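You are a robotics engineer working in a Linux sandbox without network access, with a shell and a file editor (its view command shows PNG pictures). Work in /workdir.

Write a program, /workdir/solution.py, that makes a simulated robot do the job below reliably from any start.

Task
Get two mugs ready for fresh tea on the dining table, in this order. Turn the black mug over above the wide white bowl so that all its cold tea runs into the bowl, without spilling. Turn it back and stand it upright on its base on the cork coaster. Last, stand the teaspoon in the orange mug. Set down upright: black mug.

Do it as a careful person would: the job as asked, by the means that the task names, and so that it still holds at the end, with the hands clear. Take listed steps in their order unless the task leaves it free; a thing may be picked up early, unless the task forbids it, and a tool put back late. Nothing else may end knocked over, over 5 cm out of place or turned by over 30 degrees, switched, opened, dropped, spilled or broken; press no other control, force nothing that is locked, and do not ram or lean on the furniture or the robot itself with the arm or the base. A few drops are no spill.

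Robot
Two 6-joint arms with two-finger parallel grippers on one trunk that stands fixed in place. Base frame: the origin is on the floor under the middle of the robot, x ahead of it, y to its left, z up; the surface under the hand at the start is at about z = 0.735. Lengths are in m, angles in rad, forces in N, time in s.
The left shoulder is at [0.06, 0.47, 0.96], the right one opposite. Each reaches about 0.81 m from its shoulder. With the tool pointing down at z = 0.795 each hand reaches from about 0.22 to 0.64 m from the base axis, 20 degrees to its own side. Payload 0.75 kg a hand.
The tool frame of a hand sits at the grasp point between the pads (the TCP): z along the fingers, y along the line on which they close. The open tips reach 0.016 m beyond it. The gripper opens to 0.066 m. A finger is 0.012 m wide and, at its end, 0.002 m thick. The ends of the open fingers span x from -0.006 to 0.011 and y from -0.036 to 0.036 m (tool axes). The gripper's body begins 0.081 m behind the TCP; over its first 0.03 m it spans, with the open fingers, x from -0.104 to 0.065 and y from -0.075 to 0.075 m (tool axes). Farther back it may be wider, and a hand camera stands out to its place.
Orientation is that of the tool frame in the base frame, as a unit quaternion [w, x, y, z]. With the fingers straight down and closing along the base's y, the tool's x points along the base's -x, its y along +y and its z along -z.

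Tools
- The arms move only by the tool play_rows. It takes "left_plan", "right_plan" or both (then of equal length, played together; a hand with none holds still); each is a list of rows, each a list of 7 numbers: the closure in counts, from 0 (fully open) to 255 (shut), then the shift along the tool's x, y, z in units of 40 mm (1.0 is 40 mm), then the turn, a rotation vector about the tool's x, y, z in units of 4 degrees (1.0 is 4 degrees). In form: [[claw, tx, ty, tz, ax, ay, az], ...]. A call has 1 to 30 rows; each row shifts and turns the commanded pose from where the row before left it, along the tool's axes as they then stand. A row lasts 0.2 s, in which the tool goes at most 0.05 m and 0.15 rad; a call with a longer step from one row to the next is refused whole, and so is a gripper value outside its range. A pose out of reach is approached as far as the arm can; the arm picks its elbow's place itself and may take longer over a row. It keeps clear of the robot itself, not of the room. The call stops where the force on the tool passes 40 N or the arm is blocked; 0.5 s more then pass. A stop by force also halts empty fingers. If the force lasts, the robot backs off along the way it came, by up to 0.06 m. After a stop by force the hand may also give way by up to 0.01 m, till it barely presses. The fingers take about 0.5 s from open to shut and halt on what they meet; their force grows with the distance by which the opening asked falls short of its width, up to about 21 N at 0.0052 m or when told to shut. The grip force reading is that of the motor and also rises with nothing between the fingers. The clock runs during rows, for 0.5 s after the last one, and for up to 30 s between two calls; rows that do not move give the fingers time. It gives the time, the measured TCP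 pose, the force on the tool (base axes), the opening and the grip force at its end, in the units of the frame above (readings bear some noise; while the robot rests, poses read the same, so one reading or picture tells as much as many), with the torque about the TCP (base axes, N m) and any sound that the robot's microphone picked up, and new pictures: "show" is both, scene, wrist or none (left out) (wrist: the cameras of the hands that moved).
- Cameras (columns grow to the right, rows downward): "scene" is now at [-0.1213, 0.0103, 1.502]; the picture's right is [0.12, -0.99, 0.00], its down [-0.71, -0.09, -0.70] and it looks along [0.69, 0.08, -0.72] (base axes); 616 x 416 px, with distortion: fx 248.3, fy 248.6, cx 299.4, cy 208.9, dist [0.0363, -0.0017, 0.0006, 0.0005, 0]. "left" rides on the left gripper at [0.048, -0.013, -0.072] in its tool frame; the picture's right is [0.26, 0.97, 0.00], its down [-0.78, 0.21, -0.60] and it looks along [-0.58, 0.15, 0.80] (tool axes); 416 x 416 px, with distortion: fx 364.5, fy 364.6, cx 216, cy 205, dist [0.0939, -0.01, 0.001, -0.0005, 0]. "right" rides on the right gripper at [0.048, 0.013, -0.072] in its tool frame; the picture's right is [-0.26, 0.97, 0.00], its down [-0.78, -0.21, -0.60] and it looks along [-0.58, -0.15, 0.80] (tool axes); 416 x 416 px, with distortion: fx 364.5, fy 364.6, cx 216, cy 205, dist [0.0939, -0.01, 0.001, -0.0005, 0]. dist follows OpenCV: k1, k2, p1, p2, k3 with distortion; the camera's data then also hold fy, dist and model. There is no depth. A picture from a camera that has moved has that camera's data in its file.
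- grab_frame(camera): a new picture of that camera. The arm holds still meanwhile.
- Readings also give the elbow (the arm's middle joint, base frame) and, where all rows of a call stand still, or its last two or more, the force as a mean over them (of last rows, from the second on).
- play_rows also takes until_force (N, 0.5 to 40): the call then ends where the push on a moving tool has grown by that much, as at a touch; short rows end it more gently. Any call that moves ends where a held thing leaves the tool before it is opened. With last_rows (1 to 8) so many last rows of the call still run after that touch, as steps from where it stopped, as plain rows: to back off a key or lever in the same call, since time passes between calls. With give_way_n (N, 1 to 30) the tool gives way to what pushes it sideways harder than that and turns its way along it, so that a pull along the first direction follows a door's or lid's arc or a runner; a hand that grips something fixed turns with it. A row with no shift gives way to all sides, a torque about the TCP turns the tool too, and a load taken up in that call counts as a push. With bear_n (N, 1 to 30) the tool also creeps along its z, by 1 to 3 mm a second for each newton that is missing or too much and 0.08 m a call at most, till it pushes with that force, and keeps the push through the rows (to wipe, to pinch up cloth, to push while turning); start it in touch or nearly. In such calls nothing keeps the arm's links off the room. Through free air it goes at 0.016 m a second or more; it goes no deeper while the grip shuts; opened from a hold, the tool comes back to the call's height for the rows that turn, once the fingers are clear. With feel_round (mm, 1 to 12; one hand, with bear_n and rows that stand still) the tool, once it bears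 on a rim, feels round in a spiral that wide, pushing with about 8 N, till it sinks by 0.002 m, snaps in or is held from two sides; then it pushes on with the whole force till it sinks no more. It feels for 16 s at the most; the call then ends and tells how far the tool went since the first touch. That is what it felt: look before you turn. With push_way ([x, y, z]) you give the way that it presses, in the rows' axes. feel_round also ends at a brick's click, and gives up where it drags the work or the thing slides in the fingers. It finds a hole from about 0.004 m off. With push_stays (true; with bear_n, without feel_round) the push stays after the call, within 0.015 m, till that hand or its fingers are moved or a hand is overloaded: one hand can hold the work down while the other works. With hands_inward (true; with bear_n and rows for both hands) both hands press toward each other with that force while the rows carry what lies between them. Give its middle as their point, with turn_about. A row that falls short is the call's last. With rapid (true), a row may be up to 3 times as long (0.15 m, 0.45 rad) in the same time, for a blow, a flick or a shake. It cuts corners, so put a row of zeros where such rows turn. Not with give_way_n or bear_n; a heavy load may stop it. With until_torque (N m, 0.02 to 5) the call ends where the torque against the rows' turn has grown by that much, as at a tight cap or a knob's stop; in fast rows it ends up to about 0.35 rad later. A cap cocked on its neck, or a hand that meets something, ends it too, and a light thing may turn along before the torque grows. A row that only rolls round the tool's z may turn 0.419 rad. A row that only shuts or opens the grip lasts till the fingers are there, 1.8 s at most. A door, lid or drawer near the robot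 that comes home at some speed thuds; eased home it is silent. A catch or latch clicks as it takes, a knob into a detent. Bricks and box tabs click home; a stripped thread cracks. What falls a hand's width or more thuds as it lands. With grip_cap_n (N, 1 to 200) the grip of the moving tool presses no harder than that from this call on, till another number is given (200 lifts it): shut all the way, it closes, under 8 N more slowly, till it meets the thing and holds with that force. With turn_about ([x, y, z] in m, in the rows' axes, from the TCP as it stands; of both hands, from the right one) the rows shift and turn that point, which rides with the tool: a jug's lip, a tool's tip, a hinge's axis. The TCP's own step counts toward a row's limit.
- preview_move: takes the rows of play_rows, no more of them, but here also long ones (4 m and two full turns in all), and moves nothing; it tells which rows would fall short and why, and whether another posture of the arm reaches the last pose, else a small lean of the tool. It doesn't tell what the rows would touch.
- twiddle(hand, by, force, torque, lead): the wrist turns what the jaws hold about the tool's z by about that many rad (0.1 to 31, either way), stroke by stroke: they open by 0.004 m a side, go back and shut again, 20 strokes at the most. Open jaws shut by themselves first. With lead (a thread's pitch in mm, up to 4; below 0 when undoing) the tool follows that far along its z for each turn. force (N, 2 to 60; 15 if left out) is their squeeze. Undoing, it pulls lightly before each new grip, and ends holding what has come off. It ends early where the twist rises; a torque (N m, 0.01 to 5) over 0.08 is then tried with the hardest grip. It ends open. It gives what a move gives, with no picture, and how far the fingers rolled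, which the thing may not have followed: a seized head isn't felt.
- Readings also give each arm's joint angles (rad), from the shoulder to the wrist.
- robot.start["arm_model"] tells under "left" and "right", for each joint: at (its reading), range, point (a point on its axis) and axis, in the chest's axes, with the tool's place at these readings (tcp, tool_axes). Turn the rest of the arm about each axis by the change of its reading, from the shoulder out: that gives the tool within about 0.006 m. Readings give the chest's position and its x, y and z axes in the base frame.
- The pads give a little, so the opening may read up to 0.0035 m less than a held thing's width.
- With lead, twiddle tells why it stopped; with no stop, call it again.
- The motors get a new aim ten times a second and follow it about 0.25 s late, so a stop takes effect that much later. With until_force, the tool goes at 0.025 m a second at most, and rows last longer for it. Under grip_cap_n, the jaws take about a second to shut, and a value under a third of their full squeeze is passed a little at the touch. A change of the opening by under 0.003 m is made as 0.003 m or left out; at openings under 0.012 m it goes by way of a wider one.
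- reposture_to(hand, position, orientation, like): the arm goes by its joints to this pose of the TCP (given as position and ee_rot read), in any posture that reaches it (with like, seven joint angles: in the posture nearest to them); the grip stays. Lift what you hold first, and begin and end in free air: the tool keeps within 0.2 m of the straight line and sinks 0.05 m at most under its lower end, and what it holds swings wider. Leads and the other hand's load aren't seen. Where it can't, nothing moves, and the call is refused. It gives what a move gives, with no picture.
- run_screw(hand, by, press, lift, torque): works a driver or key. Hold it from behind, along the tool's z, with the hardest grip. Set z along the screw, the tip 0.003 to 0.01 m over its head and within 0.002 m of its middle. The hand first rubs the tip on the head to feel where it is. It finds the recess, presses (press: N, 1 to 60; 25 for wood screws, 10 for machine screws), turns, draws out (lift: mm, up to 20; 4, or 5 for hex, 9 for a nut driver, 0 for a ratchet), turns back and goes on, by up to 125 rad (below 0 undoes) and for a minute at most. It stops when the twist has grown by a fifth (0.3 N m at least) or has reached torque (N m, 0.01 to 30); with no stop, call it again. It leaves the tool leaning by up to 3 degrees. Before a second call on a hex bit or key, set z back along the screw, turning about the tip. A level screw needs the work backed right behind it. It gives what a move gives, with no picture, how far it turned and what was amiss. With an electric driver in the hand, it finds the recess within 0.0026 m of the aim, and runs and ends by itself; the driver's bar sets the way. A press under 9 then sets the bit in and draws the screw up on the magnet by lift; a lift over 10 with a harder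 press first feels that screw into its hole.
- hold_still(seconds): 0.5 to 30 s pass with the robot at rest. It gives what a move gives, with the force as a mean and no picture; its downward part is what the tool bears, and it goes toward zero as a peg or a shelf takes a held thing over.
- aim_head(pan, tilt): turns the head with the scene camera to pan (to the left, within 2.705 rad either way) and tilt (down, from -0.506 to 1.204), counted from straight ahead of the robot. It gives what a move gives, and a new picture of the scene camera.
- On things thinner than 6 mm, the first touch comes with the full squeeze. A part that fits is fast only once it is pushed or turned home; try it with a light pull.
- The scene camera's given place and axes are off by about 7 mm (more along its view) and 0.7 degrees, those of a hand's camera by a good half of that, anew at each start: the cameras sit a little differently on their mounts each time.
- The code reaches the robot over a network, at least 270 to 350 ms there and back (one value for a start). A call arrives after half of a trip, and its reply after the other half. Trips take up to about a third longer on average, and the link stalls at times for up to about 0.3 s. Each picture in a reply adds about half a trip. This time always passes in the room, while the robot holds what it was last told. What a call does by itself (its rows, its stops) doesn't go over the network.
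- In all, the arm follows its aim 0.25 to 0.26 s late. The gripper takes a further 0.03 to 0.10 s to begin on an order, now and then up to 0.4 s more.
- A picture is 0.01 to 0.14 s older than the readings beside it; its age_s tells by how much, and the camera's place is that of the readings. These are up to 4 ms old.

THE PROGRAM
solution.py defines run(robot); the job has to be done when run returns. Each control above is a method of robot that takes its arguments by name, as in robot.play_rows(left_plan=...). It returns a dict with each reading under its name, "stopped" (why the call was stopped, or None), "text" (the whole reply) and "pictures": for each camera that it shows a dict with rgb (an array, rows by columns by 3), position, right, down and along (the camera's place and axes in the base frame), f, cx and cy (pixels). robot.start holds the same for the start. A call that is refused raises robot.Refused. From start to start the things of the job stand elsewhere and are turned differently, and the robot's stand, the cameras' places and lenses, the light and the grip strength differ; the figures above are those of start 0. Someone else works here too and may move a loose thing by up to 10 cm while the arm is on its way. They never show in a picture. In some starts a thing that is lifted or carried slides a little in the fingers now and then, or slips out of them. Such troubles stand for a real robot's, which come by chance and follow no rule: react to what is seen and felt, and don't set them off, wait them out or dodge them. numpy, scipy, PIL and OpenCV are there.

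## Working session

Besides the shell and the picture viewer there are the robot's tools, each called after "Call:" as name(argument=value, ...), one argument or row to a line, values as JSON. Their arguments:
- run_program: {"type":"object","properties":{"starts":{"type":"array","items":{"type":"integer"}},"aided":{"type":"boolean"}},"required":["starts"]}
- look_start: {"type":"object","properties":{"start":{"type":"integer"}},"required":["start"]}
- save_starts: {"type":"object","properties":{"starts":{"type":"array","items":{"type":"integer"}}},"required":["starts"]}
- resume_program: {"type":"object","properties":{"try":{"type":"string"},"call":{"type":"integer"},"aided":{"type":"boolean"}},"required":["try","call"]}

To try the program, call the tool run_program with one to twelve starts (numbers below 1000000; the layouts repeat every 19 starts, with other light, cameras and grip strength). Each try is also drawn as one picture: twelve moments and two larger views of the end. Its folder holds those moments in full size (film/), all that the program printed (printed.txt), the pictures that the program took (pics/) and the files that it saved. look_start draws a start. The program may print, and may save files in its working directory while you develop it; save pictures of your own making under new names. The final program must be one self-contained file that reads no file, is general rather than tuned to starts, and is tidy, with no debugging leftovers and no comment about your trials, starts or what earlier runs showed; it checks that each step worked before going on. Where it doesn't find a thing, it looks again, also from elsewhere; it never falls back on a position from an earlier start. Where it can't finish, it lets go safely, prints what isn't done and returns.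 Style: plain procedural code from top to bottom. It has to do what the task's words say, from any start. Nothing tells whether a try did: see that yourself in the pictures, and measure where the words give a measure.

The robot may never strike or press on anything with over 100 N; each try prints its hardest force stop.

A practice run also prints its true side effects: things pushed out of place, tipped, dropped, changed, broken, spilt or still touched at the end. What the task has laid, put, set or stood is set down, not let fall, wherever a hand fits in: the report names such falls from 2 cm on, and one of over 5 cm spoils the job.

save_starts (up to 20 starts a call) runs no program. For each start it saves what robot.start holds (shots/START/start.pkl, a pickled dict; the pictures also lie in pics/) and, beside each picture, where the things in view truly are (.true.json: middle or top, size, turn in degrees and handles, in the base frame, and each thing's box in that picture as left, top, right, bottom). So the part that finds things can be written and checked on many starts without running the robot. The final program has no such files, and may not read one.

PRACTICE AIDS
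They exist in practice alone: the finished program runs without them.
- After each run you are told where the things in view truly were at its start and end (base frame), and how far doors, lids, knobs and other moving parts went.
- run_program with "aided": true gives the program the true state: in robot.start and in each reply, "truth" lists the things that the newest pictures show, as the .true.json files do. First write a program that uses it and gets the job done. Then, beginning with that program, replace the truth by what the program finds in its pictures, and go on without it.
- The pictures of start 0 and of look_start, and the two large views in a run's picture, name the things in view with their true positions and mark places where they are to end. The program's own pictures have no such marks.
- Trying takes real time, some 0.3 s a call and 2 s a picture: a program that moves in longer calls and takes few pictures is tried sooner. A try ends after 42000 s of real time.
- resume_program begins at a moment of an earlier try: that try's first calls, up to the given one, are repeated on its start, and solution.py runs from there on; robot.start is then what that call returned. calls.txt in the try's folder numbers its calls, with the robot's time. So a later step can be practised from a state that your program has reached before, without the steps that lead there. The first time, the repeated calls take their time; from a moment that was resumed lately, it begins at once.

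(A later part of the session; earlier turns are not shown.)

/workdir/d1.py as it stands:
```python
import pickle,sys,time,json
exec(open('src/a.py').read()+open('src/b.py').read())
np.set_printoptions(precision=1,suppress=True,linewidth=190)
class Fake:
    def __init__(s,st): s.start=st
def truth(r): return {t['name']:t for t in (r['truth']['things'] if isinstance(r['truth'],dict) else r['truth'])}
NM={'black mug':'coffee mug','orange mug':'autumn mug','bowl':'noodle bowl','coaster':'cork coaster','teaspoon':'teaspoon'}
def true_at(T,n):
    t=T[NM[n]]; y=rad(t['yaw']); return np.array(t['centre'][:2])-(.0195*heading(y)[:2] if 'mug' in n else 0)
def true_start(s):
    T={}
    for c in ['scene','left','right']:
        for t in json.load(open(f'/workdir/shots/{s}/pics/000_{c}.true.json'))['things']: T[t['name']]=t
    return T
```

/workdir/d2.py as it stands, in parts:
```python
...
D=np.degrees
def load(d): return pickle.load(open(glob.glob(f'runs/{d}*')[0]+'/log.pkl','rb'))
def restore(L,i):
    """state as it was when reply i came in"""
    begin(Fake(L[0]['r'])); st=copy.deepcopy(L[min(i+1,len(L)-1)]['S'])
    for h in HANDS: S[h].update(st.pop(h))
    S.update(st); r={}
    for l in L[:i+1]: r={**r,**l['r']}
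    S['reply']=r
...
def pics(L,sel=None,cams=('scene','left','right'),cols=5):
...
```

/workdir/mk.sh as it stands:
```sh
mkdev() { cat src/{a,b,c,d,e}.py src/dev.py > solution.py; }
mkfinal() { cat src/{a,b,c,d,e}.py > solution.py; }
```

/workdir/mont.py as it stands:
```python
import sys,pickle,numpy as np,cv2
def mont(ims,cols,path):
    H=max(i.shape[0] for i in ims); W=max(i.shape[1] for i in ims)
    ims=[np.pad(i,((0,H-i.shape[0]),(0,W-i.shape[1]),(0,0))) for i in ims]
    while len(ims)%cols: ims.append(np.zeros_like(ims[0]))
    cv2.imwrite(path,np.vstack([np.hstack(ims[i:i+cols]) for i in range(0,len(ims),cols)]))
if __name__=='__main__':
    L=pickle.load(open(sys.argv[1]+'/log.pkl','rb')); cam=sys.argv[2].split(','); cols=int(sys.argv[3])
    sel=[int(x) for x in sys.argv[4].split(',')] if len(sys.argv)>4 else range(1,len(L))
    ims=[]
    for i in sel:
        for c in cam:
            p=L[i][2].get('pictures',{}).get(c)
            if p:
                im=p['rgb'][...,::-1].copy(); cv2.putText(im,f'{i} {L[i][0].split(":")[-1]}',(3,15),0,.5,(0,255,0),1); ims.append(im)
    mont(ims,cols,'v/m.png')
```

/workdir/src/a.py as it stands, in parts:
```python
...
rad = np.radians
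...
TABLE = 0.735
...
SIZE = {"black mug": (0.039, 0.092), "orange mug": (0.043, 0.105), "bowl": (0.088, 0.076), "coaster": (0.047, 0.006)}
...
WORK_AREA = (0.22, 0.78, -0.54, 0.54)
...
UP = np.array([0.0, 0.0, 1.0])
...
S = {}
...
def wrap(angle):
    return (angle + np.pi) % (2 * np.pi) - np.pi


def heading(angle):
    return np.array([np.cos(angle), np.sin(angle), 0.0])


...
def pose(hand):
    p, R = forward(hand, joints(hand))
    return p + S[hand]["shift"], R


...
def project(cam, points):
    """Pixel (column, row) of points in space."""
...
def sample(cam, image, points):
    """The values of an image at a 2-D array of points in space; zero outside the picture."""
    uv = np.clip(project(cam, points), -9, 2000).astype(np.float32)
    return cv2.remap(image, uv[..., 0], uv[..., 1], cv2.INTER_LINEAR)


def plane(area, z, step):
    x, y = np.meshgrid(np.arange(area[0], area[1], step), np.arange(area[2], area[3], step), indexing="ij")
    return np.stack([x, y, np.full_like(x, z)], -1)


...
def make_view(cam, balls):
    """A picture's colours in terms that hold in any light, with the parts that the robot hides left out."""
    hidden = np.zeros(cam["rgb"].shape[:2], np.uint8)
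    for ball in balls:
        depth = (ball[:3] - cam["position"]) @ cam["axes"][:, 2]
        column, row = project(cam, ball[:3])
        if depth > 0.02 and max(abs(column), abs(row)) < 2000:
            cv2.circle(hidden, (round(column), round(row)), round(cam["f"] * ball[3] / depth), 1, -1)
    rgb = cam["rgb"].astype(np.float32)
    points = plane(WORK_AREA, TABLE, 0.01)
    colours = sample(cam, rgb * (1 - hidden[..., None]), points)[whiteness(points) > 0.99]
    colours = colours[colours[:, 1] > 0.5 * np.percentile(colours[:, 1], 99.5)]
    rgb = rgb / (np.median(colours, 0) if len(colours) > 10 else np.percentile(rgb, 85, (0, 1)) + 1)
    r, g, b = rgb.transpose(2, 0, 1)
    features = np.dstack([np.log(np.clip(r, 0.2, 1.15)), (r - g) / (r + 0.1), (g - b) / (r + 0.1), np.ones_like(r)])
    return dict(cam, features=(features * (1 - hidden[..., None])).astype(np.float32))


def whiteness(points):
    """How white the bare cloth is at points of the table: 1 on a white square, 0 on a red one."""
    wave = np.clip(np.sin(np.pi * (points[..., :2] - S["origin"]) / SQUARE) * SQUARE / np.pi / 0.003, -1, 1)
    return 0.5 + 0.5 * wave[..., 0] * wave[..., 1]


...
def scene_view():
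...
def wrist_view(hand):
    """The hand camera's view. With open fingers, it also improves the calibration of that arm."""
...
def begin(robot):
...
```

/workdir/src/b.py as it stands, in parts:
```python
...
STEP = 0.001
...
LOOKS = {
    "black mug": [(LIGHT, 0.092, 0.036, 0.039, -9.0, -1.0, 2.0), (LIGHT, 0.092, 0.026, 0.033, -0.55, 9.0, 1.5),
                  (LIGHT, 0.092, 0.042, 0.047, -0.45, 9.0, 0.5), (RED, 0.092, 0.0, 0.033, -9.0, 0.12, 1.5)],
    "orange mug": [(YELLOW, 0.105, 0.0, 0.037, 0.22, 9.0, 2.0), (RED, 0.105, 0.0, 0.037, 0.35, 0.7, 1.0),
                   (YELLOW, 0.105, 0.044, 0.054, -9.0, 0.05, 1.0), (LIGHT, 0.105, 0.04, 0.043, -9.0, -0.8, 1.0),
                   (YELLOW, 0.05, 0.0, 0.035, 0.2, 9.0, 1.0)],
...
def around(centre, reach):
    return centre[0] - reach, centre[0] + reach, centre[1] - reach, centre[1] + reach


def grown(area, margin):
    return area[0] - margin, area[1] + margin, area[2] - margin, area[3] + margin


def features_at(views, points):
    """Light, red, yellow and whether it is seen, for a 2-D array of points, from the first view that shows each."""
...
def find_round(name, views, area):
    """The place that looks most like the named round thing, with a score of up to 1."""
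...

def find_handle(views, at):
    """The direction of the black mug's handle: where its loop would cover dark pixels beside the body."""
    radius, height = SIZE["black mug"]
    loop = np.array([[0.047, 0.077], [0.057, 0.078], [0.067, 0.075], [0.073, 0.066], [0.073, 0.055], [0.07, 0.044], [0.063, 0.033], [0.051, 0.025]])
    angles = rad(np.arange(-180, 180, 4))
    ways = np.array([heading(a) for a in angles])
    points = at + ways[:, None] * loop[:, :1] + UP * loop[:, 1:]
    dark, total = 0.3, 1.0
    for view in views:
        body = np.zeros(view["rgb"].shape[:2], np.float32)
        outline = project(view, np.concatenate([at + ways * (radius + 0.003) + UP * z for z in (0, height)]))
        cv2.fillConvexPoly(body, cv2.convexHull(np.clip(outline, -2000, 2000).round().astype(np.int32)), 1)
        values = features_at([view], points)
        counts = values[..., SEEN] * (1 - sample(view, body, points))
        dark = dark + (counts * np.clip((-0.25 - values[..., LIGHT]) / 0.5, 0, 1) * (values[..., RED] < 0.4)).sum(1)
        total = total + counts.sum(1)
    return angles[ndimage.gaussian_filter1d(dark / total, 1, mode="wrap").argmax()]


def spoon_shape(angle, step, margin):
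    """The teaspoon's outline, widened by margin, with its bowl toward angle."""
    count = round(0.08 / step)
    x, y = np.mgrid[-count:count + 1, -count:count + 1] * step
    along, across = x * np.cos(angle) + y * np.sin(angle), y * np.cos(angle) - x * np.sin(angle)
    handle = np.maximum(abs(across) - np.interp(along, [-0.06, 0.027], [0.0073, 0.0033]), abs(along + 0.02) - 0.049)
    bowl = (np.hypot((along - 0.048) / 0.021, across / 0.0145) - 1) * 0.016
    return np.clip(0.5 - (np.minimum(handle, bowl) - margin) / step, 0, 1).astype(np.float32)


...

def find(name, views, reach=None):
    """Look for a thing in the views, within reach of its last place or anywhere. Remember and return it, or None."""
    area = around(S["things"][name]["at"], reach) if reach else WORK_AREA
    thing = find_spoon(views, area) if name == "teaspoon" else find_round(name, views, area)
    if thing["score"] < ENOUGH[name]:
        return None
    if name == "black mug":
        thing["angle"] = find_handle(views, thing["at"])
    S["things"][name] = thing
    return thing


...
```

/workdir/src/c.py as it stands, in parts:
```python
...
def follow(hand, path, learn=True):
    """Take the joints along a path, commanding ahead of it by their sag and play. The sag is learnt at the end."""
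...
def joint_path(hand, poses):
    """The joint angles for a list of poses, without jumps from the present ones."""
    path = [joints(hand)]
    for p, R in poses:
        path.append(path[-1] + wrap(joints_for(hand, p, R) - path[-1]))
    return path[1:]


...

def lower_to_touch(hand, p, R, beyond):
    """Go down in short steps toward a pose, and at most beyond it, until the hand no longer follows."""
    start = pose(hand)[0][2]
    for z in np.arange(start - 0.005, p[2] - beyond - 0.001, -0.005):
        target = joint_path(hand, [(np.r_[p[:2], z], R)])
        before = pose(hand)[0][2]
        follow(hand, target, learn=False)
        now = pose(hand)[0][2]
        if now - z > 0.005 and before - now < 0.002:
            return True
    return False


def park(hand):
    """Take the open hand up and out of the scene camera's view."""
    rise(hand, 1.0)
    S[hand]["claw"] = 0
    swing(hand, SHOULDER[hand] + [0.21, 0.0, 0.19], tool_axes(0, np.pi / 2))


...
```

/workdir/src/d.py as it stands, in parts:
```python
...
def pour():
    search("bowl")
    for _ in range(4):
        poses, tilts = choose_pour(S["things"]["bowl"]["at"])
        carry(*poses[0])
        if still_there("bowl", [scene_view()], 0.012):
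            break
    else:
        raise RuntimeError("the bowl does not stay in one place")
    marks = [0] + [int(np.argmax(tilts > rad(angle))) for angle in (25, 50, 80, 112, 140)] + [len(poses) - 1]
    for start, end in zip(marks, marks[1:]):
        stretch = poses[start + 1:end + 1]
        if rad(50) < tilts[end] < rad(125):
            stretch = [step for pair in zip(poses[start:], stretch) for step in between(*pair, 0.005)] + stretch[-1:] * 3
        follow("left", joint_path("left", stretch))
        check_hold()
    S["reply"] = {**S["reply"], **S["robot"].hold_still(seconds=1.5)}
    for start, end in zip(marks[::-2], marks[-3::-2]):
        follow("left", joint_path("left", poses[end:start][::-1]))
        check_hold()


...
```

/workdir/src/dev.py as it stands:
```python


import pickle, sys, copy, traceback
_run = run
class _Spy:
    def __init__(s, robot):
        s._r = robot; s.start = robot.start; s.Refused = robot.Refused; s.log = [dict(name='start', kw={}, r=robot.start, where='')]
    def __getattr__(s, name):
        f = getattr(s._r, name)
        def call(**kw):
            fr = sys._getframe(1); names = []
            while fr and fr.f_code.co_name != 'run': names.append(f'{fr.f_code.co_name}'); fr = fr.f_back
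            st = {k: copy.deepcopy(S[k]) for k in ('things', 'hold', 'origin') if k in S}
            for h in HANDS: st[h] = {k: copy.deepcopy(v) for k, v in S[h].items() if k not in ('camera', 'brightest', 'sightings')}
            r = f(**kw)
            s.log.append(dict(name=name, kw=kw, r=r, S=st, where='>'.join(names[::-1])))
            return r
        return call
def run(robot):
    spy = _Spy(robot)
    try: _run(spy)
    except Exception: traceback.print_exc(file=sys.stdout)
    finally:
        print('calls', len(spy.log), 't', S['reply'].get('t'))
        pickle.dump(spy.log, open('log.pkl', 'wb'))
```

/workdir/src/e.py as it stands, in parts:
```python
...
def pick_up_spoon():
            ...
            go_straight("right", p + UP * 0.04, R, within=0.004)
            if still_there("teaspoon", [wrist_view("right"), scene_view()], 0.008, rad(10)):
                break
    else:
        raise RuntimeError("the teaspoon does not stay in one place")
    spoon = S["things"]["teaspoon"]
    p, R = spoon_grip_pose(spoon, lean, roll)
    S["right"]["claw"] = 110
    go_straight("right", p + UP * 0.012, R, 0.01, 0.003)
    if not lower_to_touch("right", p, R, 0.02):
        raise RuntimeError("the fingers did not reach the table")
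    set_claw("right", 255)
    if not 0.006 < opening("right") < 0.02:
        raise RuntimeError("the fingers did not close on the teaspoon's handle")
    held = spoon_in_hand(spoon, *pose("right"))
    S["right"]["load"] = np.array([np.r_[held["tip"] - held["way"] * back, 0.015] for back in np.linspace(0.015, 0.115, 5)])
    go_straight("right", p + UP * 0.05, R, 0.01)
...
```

View /workdir/runs/008_start0/film.png

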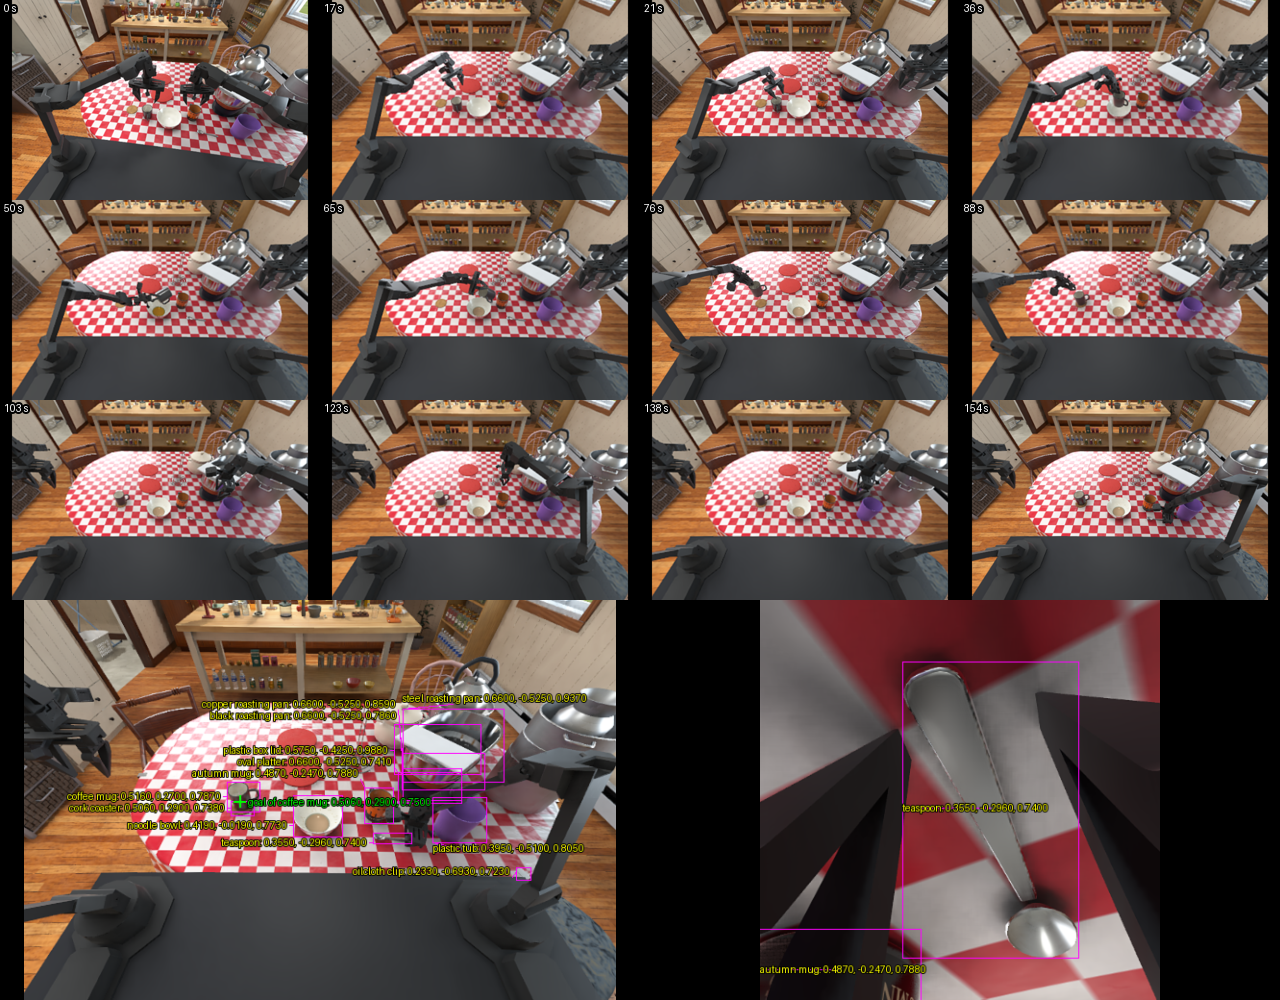

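```bash
cd /workdir && cat >> d2.py <<'E'
def moves(L,tol=.003):
    last={}
    for i,l in enumerate(L):
        if not l['r'].get('truth'): continue
        for n,t in truth(l['r']).items():
            c=np.array(t['centre'])
            if n in last and n not in('coffee mug',) and np.linalg.norm(c-last[n][1])>tol: print('   moved',n,'between',last[n][0],i,(c-last[n][1])*1e3,'yaw',last[n][2],t['yaw'],l['where'])
            last[n]=(i,c,t['yaw'])
def inhand(L):
    T0=truth(L[0]['r'])
    for i,l in enumerate(L):
        if i==0 or not l['r'].get('truth') or 'hold' not in l['S'] or len(l['S']['left']['load'])==0: continue
        t=truth(l['r']).get('coffee mug')
        if not t: continue
        restore(L,i); p,R=pose('left'); off=np.r_[S['things']['bowl']['at'][:2]-true_at(T0,'bowl'),0]
        print('   ',i,l['where'].split('>')[0],'centre',R.T@(t['centre']+off-p)*1e3,'handle',R.T@(t['handles'][0]+off-p)*1e3,'tilt',t['tilt'],'model',D(np.arccos((R@S['hold']['up'])[2])).round(),'low',t['foot_top_z'][0])
E
cat > t18.py <<'E'
exec(open('d2.py').read())
L=load('008'); moves(L); inhand(L); pics(L,range(16,72),cols=6)
for i in (47,52,55,62,72): print(i,L[i]['S']['things']['teaspoon'])
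print(L[23]['r'].get('truth'))
E
python t18.py
```

```text
   moved autumn mug between 58 59 [-2. -5.  0.] yaw 16.0 16.0 pick_up_spoon>go_straight>follow>play
   moved oilcloth clip between 54 59 [-51. 313.   0.] yaw 90.0 90.0 pick_up_spoon>go_straight>follow>play
   moved autumn mug between 59 60 [-19. -45.   0.] yaw 16.0 15.0 pick_up_spoon>wrist_view>picture_of
   moved oilcloth clip between 64 68 [  51. -313.    0.] yaw 90.0 90.0 pick_up_spoon>scene_view>picture_of
    14 pick_up_mug centre [ 1.  54.  38.3] handle [36.7 90.3 47.7] tilt 1 model 1.0 low 0.761
    15 pick_up_mug centre [ 0.6 53.7 37.7] handle [36.5 89.7 47.7] tilt 2 model 0.0 low 0.776
    16 pour centre [ 1.3 53.1 38.1] handle [37.2 89.1 48. ] tilt 2 model 0.0 low 0.776
    17 pour centre [ 1.1 54.2 36.9] handle [36.4 90.7 46.5] tilt 2 model 0.0 low 0.851
    18 pour centre [-3.9 53.5 36.3] handle [31.7 90.5 45.8] tilt 3 model 1.0 low 0.862
    19 pour centre [-4.1 53.  36.4] handle [31.3 89.4 45.8] tilt 1 model 1.0 low 0.853
    20 pour centre [-5.  52.9 36. ] handle [31.3 89.4 45.8] tilt 1 model 1.0 low 0.852
    21 pour centre [ 0.1 53.9 35.6] handle [35.5 90.  45.5] tilt 29 model 27.0 low 0.838
    22 pour centre [ 0.7 52.7 34.9] handle [37.  88.9 44.5] tilt 51 model 50.0 low 0.828
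    23 pour centre [ 9.2 50.3 30.7] handle [50.4 82.5 37.1] tilt 76 model 83.0 low 0.817
    24 pour centre [ 8.3 47.1 31.1] handle [48.4 78.4 36.6] tilt 106 model 113.0 low 0.827
    25 pour centre [ 4.9 45.4 31.1] handle [45.1 76.8 37.6] tilt 137 model 143.0 low 0.874
    26 pour centre [ 3.3 44.8 31.7] handle [42.6 77.1 37.4] tilt 159 model 163.0 low 0.935
    27 pour centre [ 2.1 45.7 32.2] handle [42.9 77.7 37.7] tilt 160 model 163.0 low 0.936
    28 pour centre [ 8.1 48.1 31. ] handle [48.8 80.2 36.7] tilt 104 model 111.0 low 0.809
    29 pour centre [ 7.8 53.5 32.1] handle [48.2 85.7 38.4] tilt 48 model 51.0 low 0.848
    30 pour centre [ 0.8 53.8 37.9] handle [39.4 87.4 45.4] tilt 5 model 0.0 low 0.844
    31 stand_mug_on_coaster centre [ 0.8 53.8 37.9] handle [39.4 87.4 45.4] tilt 5 model 0.0 low 0.844
    32 stand_mug_on_coaster centre [-3.3 51.4 35.4] handle [35.  84.5 42.9] tilt 6 model 1.0 low 0.849
    33 stand_mug_on_coaster centre [-3.8 51.6 36. ] handle [34.7 84.6 43.2] tilt 6 model 1.0 low 0.848
    34 stand_mug_on_coaster centre [-3.2 50.8 35.5] handle [35.9 84.5 42.4] tilt 6 model 0.0 low 0.844
    35 stand_mug_on_coaster centre [-4.4 51.4 36. ] handle [34.8 85.1 43. ] tilt 6 model 0.0 low 0.843
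    36 stand_mug_on_coaster centre [-3.  51.3 35.2] handle [36.4 84.8 42.3] tilt 5 model 1.0 low 0.755
    37 stand_mug_on_coaster centre [-4.  50.6 35.4] handle [35.2 84.3 42.5] tilt 6 model 0.0 low 0.752
    38 stand_mug_on_coaster centre [-3.2 50.7 35.7] handle [35.4 83.7 42.3] tilt 6 model 0.0 low 0.747
    39 stand_mug_on_coaster centre [-3.8 51.8 35.6] handle [35.  85.4 43.5] tilt 6 model 0.0 low 0.743
    40 stand_mug_on_coaster centre [-2.4 51.2 35.2] handle [36.2 84.1 41.9] tilt 6 model 0.0 low 0.739
    41 stand_mug_on_coaster centre [-3.6 51.1 35.1] handle [35.6 84.8 42.3] tilt 6 model 1.0 low 0.739
    42 stand_mug_on_coaster centre [ 0.8 50.9 39.1] handle [38.7 84.3 50.3] tilt 0 model 0.0 low 0.741
47 {'at': array([ 0.4, -0.3,  0.7]), 'angle': np.float64(1.3962634015954636), 'score': np.float32(0.52506864)}
52 {'at': array([ 0.4, -0.3,  0.7]), 'angle': np.float64(1.3962634015954636), 'score': np.float32(0.47309035)}
55 {'at': array([ 0.5, -0.2,  0.7]), 'angle': np.float64(4.223696789826277), 'score': np.float32(0.4759999)}
62 {'at': array([ 0.4, -0.3,  0.7]), 'angle': np.float64(1.4311699866353502), 'score': np.float32(0.48654684)}
72 {'at': array([ 0.4, -0.3,  0.7]), 'angle': np.float64(1.361356816555577), 'score': np.float32(0.45929703)}
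[{'name': 'coffee mug', 'centre': [0.429, -0.07, 0.896], 'size': [0.117, 0.078, 0.092], 'yaw': -164.0, 'tilt': 76, 'foot_top_z': [0.817, 0.974], 'handles': [[0.39, -0.075, 0.861]]}, {'name': 'noodle bowl', 'centre': [0.419, -0.019, 0.773], 'size': [0.18, 0.171, 0.076], 'yaw': -171.0, 'tilt': 0, 'foot_top_z': [0.735, 0.811]}, {'name': 'cork coaster', 'centre': [0.504, 0.291, 0.738], 'size': [0.094, 0.094, 0.006], 'yaw': -117.0, 'tilt': 0, 'foot_top_z': [0.735, 0.741]}, {'name': 'teaspoon', 'centre': [0.355, -0.296, 0.74], 'size': [0.029, 0.137, 0.011], 'yaw': -7.0, 'tilt': 0, 'foot_top_z': [0.735, 0.746]}, {'name': 'autumn mug', 'centre': [0.508, -0.197, 0.788], 'size': [0.125, 0.086, 0.105], 'yaw': 16.0, 'tilt': 0, 'foot_top_z': [0.735, 0.84], 'handles': [[0.561, -0.181, 0.795]]}, {'name': 'plastic box lid', 'centre': [0.575, -0.425, 0.988], 'size': [0.13, 0.25, 0.012], 'yaw': 130.0, 'tilt': 0, 'foot_top_z': [0.982, 0.994]}, {'name': 'round trivet', 'centre': [0.722, 0.061, 0.739], 'size': [0.208, 0.208, 0.009], 'yaw': 90.0, 'tilt': 0, 'foot_top_z': [0.735, 0.744]}, {'name': 'plastic tub', 'centre': [0.395, -0.51, 0.805], 'size': [0.124, 0.118, 0.14], 'yaw': 90.0, 'tilt': 0, 'foot_top_z': [0.735, 0.875]}]
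```

View /workdir/v/m.png

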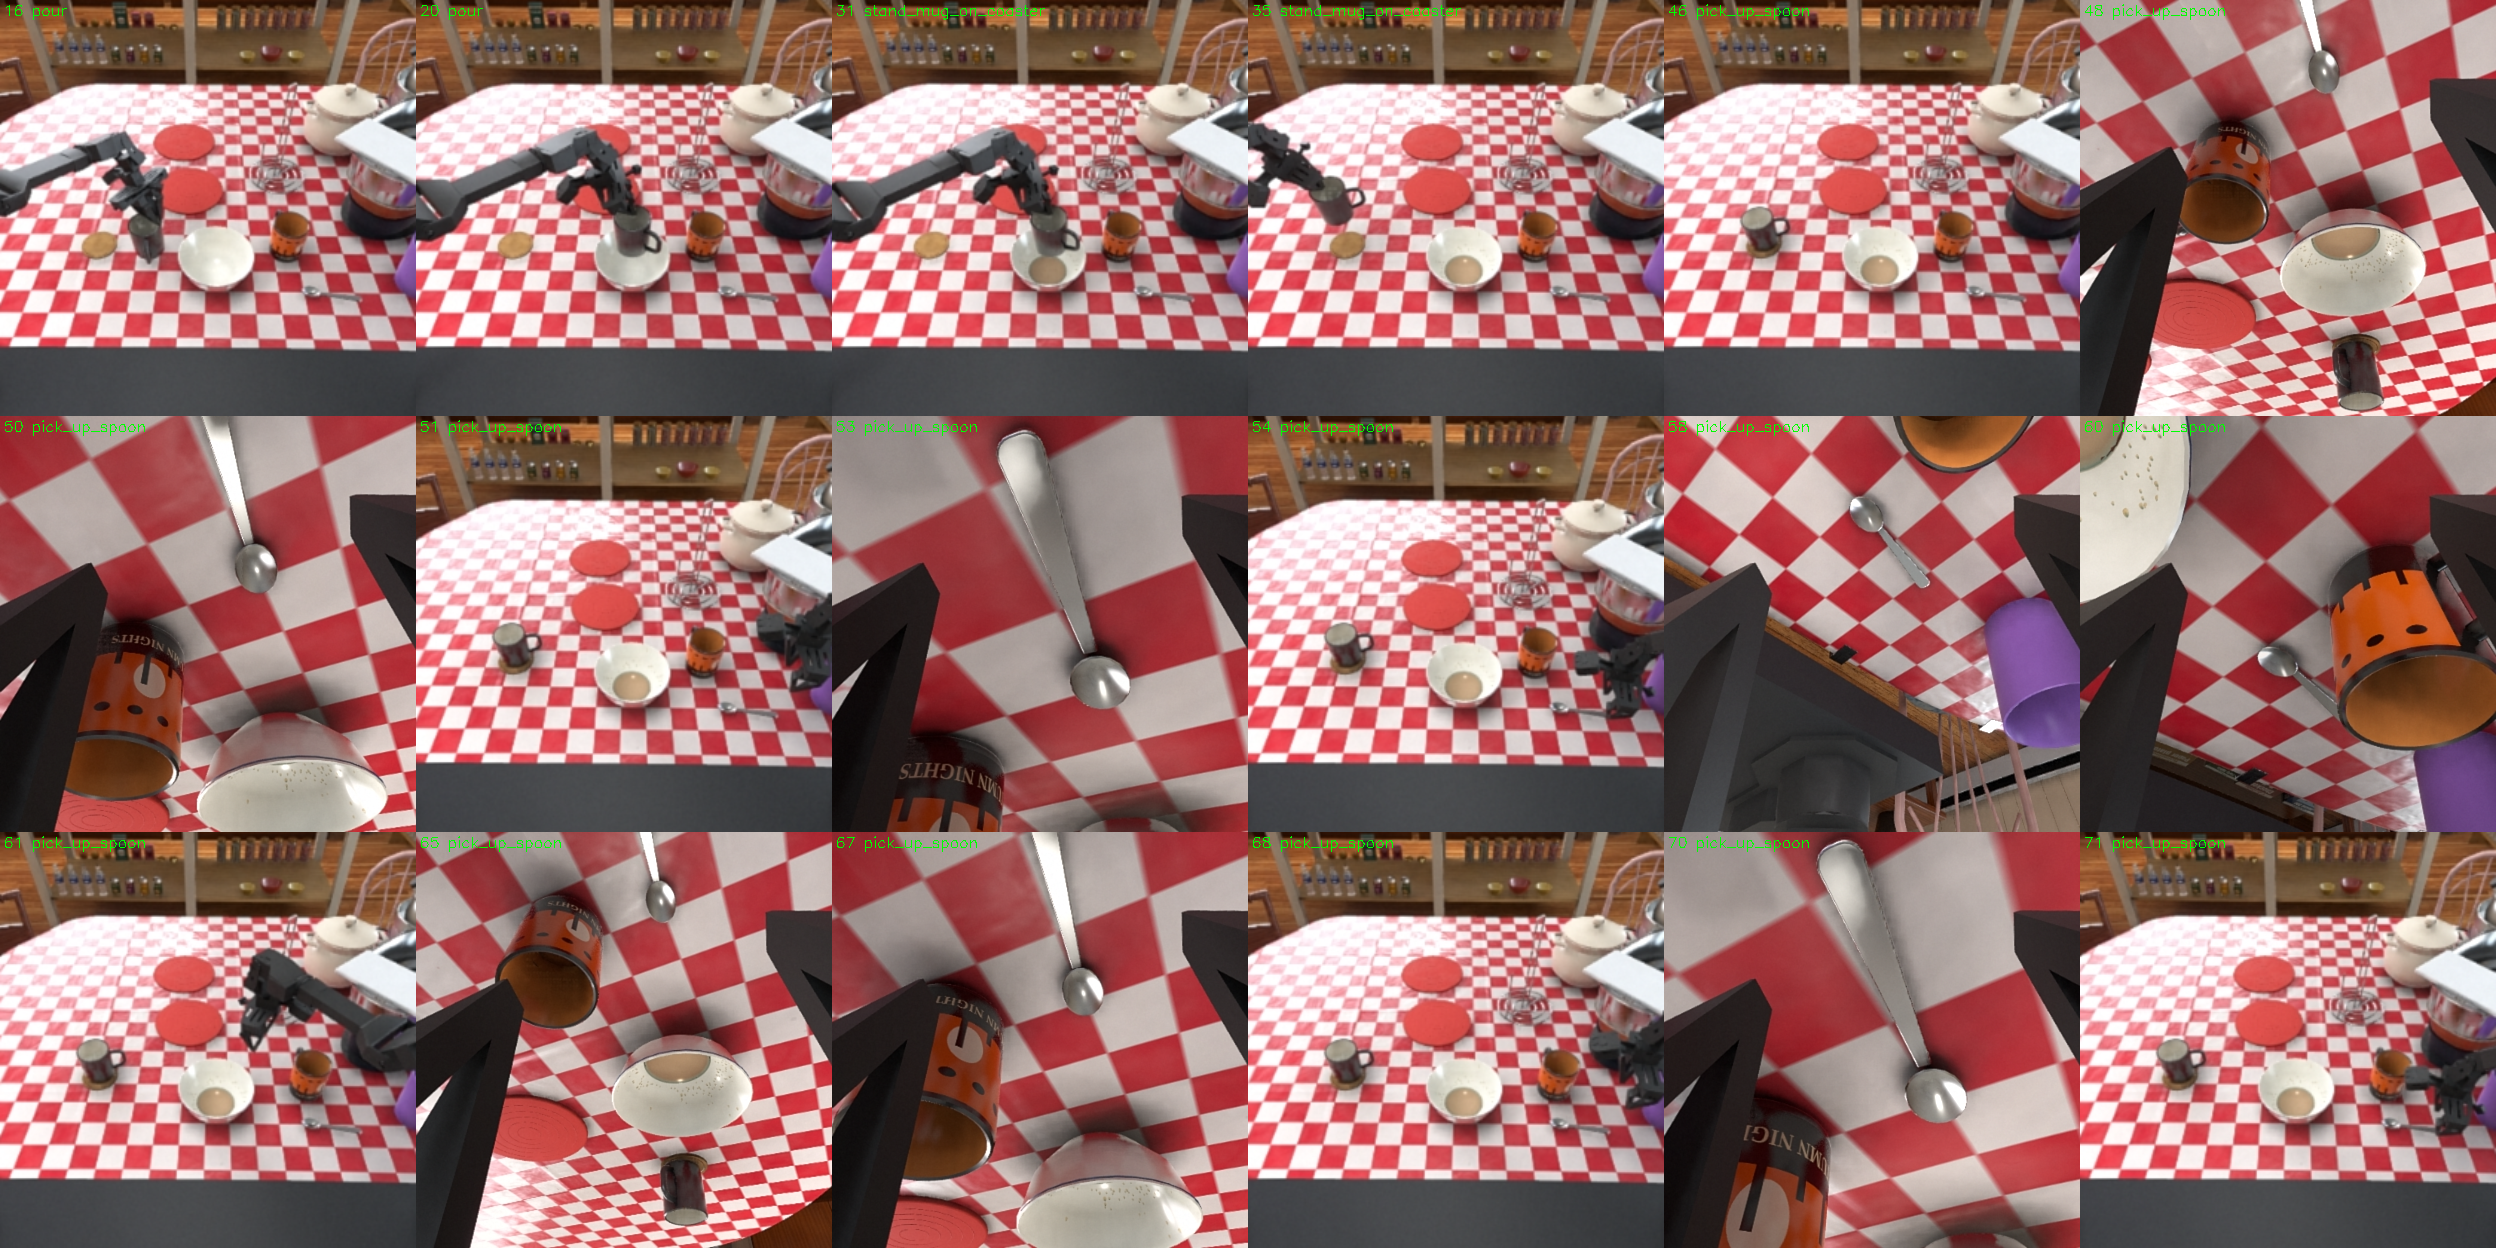

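```bash
cd /workdir && python - <<'E'
s=open('src/b.py').read()
a=s.index('def spoon_shape'); b=s.index('def find(name')
s=s[:a]+'''def spoon_shapes(angle, step):
    """The teaspoon's outline with its bowl toward angle, and the bands to its left and right."""
    count = round(0.08 / step)
    x, y = np.mgrid[-count:count + 1, -count:count + 1] * step
    along, across = x * np.cos(angle) + y * np.sin(angle), y * np.cos(angle) - x * np.sin(angle)
    handle = np.maximum(abs(across) - np.interp(along, [-0.06, 0.027], [0.0073, 0.0033]), abs(along + 0.02) - 0.049)
    distance = np.minimum(handle, (np.hypot((along - 0.048) / 0.021, across / 0.0145) - 1) * 0.016)
    inside = np.clip(0.5 - distance / step, 0, 1) * np.where(along < 0.027, 1, 0.6)
    band = np.clip(0.5 + (0.004 - abs(distance - 0.005)) / step, 0, 1)
    return [(shape / shape.sum()).astype(np.float32) for shape in (inside, band * (across >= 0), band * (across <= 0))]


def match_spoon(views, area, step, angles):
    """The best place and direction for the teaspoon: steel grey within its outline, and bare cloth on both sides."""
    margin = round(0.08 / step)
    points = plane(grown(area, margin * step), TABLE + 0.002, step)
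    light, red, yellow, seen = features_at(views, points).transpose(2, 0, 1)
    white = whiteness(points).astype(np.float32)
    grey = np.clip(1.3 - (abs(red) + abs(yellow)) / 0.3, 0, 1)
    steel = grey * (1 - white + white * np.clip(-light / 0.5, 0, 1))
    foreign = np.maximum(steel, np.clip(np.maximum((-light - 0.5) / 0.4, (yellow - 0.08) / 0.1), 0, 1))
    steel, foreign = seen * steel + (1 - seen) * 0.3, seen * foreign + (1 - seen) * 0.2
    best = dict(score=-1)
    for angle in angles:
        inside, left, right = spoon_shapes(angle, step)
        left, right = cv2.filter2D(foreign, -1, left), cv2.filter2D(foreign, -1, right)
        score = cv2.filter2D(steel, -1, inside) - 0.7 * np.maximum(left, right) - 0.3 * np.minimum(left, right)
        score = score[margin:-margin, margin:-margin]
        i, j = np.unravel_index(score.argmax(), score.shape)
        if score[i, j] > best["score"]:
            best = dict(at=np.array([area[0] + i * step, area[2] + j * step, TABLE]), angle=angle, score=score[i, j])
    return best


def find_spoon(views, area):
    rough = match_spoon(views, area, 0.002, rad(np.arange(0, 360, 5)))
    return match_spoon(views, around(rough["at"], 0.012), STEP, rough["angle"] + rad(np.arange(-5, 5.1)))


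'''+s[b:]
open('src/b.py','w').write(s)
s=open('src/c.py').read()
a=s.index('def lower_to_touch'); b=s.index('def park')
s=s[:a]+'''def lower_to_touch(hand, p, R, beyond):
    """Go down in short steps toward a pose, and at most beyond it, until the hand is held up and its push grows."""
    free = 8.0
    for z in np.arange(pose(hand)[0][2] - 0.0025, p[2] - beyond, -0.0025):
        before = pose(hand)[0][2]
        follow(hand, joint_path(hand, [(np.r_[p[:2], z], R)]), learn=False)
        push = S["reply"][hand + "_ft_force"][2]
        if before - pose(hand)[0][2] > 0.0015:
            free = min(push, 9.0)
        elif push > free + 3.5:
            return True
    return False


'''+s[b:]
open('src/c.py','w').write(s)
s=open('src/d.py').read()
s=s.replace('follow("left", joint_path("left", poses[end:start][::-1]))','follow("left", joint_path("left", [(p + UP * 0.02, R) for p, R in poses[end:start][::-1]]))')
open('src/d.py','w').write(s)
s=open('src/e.py').read()
s=s.replace('p + UP * 0.012, R, 0.01, 0.003)','p + UP * 0.008, R, 0.01, 0.003)')
open('src/e.py','w').write(s)
E
cat > t19.py <<'E'
exec(open('d2.py').read())
def hide(v,at,r):
    v=dict(v); m=np.ones(v['rgb'].shape[:2],np.float32); pts=project(v,np.array([at+r*heading(a) for a in np.arange(0,6.3,.3)]))
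    cv2.fillConvexPoly(m,np.clip(pts,-3000,3000).astype(np.int32),0); v['features']=v['features']*m[...,None]; return v
def sp(tag,V,T,off,area):
    f=find_spoon(V,area); at=true_at(T,'teaspoon')+off; g=find_spoon([hide(v,np.r_[at,TABLE],.075) for v in V],area)
    print(tag,f"{f['score']:.2f} false {g['score']:.2f}",g['at'][:2]*100,(f['at'][:2]-at)*1e3,D(wrap(f['angle']-rad(T['teaspoon']['yaw']+90))).round())
L=load('008'); T=truth(L[0]['r']); off=L[6]['S']['things']['coaster']['at'][:2]-true_at(T,'coaster')
restore(L,46); sp('global',[scene_view()],T,off,WORK_AREA)
for i in (50,53,60,67,70):
    restore(L,i); w=wrist_view('right'); restore(L,i+1); sc=scene_view(); a=around(true_at(T,'teaspoon'),.13)
    sp(f'{i} both',[w,sc],T,off,a); sp(f'{i} wrist',[w],T,off,a); sp(f'{i} scene',[sc],T,off,a)
for s in (1,11,12,16):
    L=pickle.load(open(f'runs/006_start{s}/log.pkl','rb')); begin(Fake(L[0][2])); T=truth(L[0][2]); S['reply']=L[3][2]; v=scene_view()
    off=find_round('coaster',[v],WORK_AREA)['at'][:2]-true_at(T,'coaster'); sp(f'{s} global',[v],T,off,WORK_AREA)
    for i in (19,20,21,22,24):
        S['reply']=L[i][2]; sp(f'  {i}',[wrist_view('right')],T,off,around(true_at(T,'teaspoon'),.13))
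E
python t19.py
```

```text
global 0.56 false 0.39 [54.6  1.5] [3. 3.] -4.0
50 both 0.44 false 0.32 [ 42.3 -40.5] [1. 5.] -4.0
50 wrist 0.38 false 0.31 [ 28.1 -17.9] [0. 5.] -6.0
50 scene 0.53 false 0.32 [ 42.3 -40.5] [3. 3.] -4.0
53 both 0.52 false 0.27 [ 36.6 -36.4] [2. 9.] -4.0
53 wrist 0.52 false 0.27 [ 42.6 -30.2] [2. 9.] -4.0
53 scene 0.45 false 0.32 [ 36.6 -36.2] [3. 4.] -4.0
60 both 0.38 false 0.25 [ 29.8 -17.7] [2. 3.] -2.0
60 wrist 0.43 false 0.43 [ 21.3 -21.2] [-143.   79.] -54.0
60 scene 0.48 false 0.18 [ 42.5 -40.4] [3. 3.] -4.0
67 both 0.38 false 0.30 [ 42.3 -41.3] [0. 5.] -7.0
67 wrist 0.37 false 0.33 [ 27.1 -18.2] [-1.  6.] -8.0
67 scene 0.51 false 0.30 [ 42.3 -41.3] [3. 3.] -4.0
70 both 0.49 false 0.24 [ 45.5 -40.3] [1. 6.] -4.0
70 wrist 0.49 false 0.19 [ 31.3 -23.9] [1. 6.] -4.0
70 scene 0.41 false 0.28 [ 43.5 -39.6] [3. 5.] -3.0
1 global 0.59 false 0.37 [53.5 -0.1] [3. 2.] -2.0
  19 0.51 false 0.36 [ 49.9 -11.1] [3. 2.] -1.0
  20 0.59 false 0.32 [ 38.3 -37. ] [3. 3.] -1.0
  21 0.53 false 0.27 [ 50.2 -17.1] [3. 4.] -1.0
  22 0.42 false 0.44 [30.6 -9.3] [-6. 87.] -106.0
  24 0.57 false 0.33 [ 23.6 -30.2] [3. 2.] -1.0
11 global 0.52 false 0.37 [55.2 -0.5] [ 2. -1.] -1.0
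  19 0.63 false 0.33 [ 51.6 -15.4] [2. 2.] -1.0
  20 0.59 false 0.33 [ 42.3 -41.5] [1. 2.] -2.0
  21 0.56 false 0.28 [ 31.3 -24.2] [1. 2.] -2.0
  22 0.60 false 0.26 [ 32.1 -34. ] [1. 2.] -2.0
  24 0.63 false 0.21 [ 29.8 -39.9] [2. 1.] 0.0
12 global 0.57 false 0.40 [66.3 -6.2] [2. 1.] 1.0
  19 0.41 false 0.32 [ 46.  -13.8] [-30.  -2.] 2.0
  20 0.39 false 0.25 [ 45.7 -13.7] [2. 2.] 5.0
  21 0.47 false 0.19 [ 27.1 -23.5] [4. 1.] -1.0
  22 0.57 false 0.40 [31.6 -3.9] [-7. 96.] -59.0
  24 0.47 false 0.27 [ 44.7 -25.7] [-3.  1.] -2.0
16 global 0.58 false 0.39 [63.9 -4.3] [ 3. -1.] 3.0
  19 0.67 false 0.18 [ 39.6 -15. ] [ 2. -3.] 0.0
  20 0.35 false 0.26 [ 44.  -15.8] [-0.  0.] 4.0
  21 0.67 false 0.31 [25.3 -5.6] [ 1. -3.] -1.0
  22 0.66 false 0.39 [32.9 -5.3] [ 1. -3.] -1.0
  24 0.65 false 0.30 [ 44.  -31.8] [ 1. -5.] 0.0
```

```bash
cd /workdir && python - <<'E'
s=open('src/b.py').read()
a=s.index('def match_spoon'); b=s.index('    best = dict(score=-1)')
s=s[:a]+'''def match_spoon(views, area, step, angles):
    """The best place and direction for the teaspoon: steel grey within its outline, and bare cloth on both sides."""
    margin, height = round(0.08 / step), 0.006
    points = plane(grown(area, margin * step), TABLE + height, step)
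    steel, foreign, total = 0.002, 0.002, 0.01
    for view in views:
        light, red, yellow, seen = features_at([view], points).transpose(2, 0, 1)
        for name in set(SIZE) & set(S["things"]):
            seen = seen * (1 - covered(view, name, S["things"][name]["at"], points))
        rays = points - view["position"]
        white = whiteness(points - rays * height / rays[..., 2:]).astype(np.float32)
        grey = np.clip(1.3 - (abs(red) + abs(yellow)) / 0.3, 0, 1) * (1 - white + white * np.clip(abs(light) / 0.45, 0, 1))
        steel = steel + seen * grey
        foreign = foreign + seen * np.maximum(grey, np.clip(np.maximum((-light - 0.5) / 0.4, (yellow - 0.08) / 0.1), 0, 1))
        total = total + seen
    steel, foreign = steel / total, foreign / total
'''+s[b:]
a=s.index('def find_handle')
s=s[:a]+'''def covered(view, name, at, points):
    """Which points lie, in a view, within the outline of the named round thing standing at `at`."""
    radius, height = SIZE[name]
    rims = [at + (radius + 0.003) * heading(angle) + UP * z for angle in rad(np.arange(0, 360, 15)) for z in (0, height)]
    outline = np.zeros(view["rgb"].shape[:2], np.float32)
    cv2.fillConvexPoly(outline, cv2.convexHull(np.clip(project(view, np.array(rims)), -2000, 2000).round().astype(np.int32)), 1)
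    return sample(view, outline, points)


'''+s[a:]
s=s.replace('''    radius, height = SIZE["black mug"]
    loop''','''    loop''').replace('''        body = np.zeros(view["rgb"].shape[:2], np.float32)
        outline = project(view, np.concatenate([at + ways * (radius + 0.003) + UP * z for z in (0, height)]))
        cv2.fillConvexPoly(body, cv2.convexHull(np.clip(outline, -2000, 2000).round().astype(np.int32)), 1)
''','').replace('(1 - sample(view, body, points))','(1 - covered(view, "black mug", at, points))')
open('src/b.py','w').write(s)
s=open('src/a.py').read()
s=s.replace('np.clip(r, 0.2, 1.15)','np.clip(r, 0.2, 1.5)')
open('src/a.py','w').write(s)
s=open('t19.py').read()
s=s.replace("    off=find_round(","    [find(n,[v]) for n in LOOKS]; off=find_round(")
open('t19.py','w').write(s)
E
python t19.py
```

```text
global 0.54 false 0.26 [ 42.1 -16.1] [0. 4.] -3.0
50 both 0.54 false 0.33 [ 42.  -40.3] [1. 5.] -3.0
50 wrist 0.46 false 0.23 [ 28.2 -18. ] [1. 3.] -3.0
50 scene 0.49 false 0.33 [ 42.  -40.3] [0. 4.] -4.0
53 both 0.50 false 0.24 [ 30.4 -40.5] [1. 5.] -3.0
53 wrist 0.58 false 0.25 [ 48.2 -24.6] [1. 6.] -3.0
53 scene 0.41 false 0.27 [ 42.1 -16.2] [0. 4.] -5.0
60 both 0.42 false 0.14 [ 48.1 -34. ] [4. 5.] -3.0
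60 wrist 0.41 false 0.42 [ 22.1 -20.8] [5. 5.] -3.0
60 scene 0.44 false 0.20 [ 42.3 -40.3] [1. 4.] -4.0
67 both 0.51 false 0.29 [ 42.  -41.3] [1. 4.] -3.0
67 wrist 0.45 false 0.26 [ 27.2 -18.4] [3. 5.] 1.0
67 scene 0.48 false 0.29 [ 42.  -41.3] [0. 4.] -4.0
70 both 0.48 false 0.22 [ 36.4 -35.5] [0. 4.] -3.0
70 wrist 0.54 false 0.16 [ 35.8 -17.7] [0. 4.] -3.0
70 scene 0.37 false 0.25 [ 36.4 -35.5] [1. 7.] -3.0
1 global 0.57 false 0.28 [ 41.2 -12.1] [0. 3.] -2.0
  19 0.61 false 0.33 [ 49.9 -11.2] [2. 2.] -1.0
  20 0.67 false 0.24 [ 47.  -23.1] [3. 3.] -1.0
  21 0.64 false 0.19 [ 41.4 -11.9] [2. 2.] -1.0
  22 0.50 false 0.41 [30.6 -9.4] [2. 1.] -1.0
  24 0.66 false 0.25 [ 23.7 -30.6] [3. 2.] -1.0
11 global 0.49 false 0.26 [37.  -7.5] [-1.  0.] -1.0
  19 0.62 false 0.27 [ 51.6 -15.5] [1. 2.] -1.0
  20 0.60 false 0.28 [ 43.4 -41.7] [1. 1.] -1.0
  21 0.57 false 0.21 [ 31.5 -24.4] [0. 1.] -2.0
  22 0.60 false 0.21 [ 32.1 -33.9] [0. 1.] -2.0
  24 0.65 false 0.21 [ 30.  -39.7] [1. 1.] -1.0
12 global 0.59 false 0.30 [ 53.6 -24. ] [-1.  1.] 2.0
  19 0.44 false 0.22 [ 46.  -14.1] [6. 1.] 1.0
  20 0.34 false 0.15 [ 38.6 -15.9] [3. 0.] 4.0
  21 0.47 false 0.13 [ 27.1 -23.9] [ 5. -1.] 0.0
  22 0.52 false 0.34 [32.3 -4.8] [-6. 92.] -59.0
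  24 0.48 false 0.22 [ 44.8 -24.7] [-1. -1.] -2.0
16 global 0.57 false 0.24 [ 76.  -17.1] [-0. -1.] 3.0
  19 0.68 false 0.15 [ 45.9 -29.1] [ 1. -3.] -1.0
  20 0.29 false 0.20 [ 44.5 -15.7] [ 2. -3.] 0.0
  21 0.71 false 0.22 [26.  -5.2] [ 1. -5.] -1.0
  22 0.70 false 0.35 [32.8 -5.5] [ 1. -4.] 0.0
  24 0.67 false 0.23 [ 43.9 -31.7] [ 2. -4.] 0.0
```

```bash
cd /workdir && . mk.sh && mkdev && python -c "import solution"
```

```text
(no output)
```

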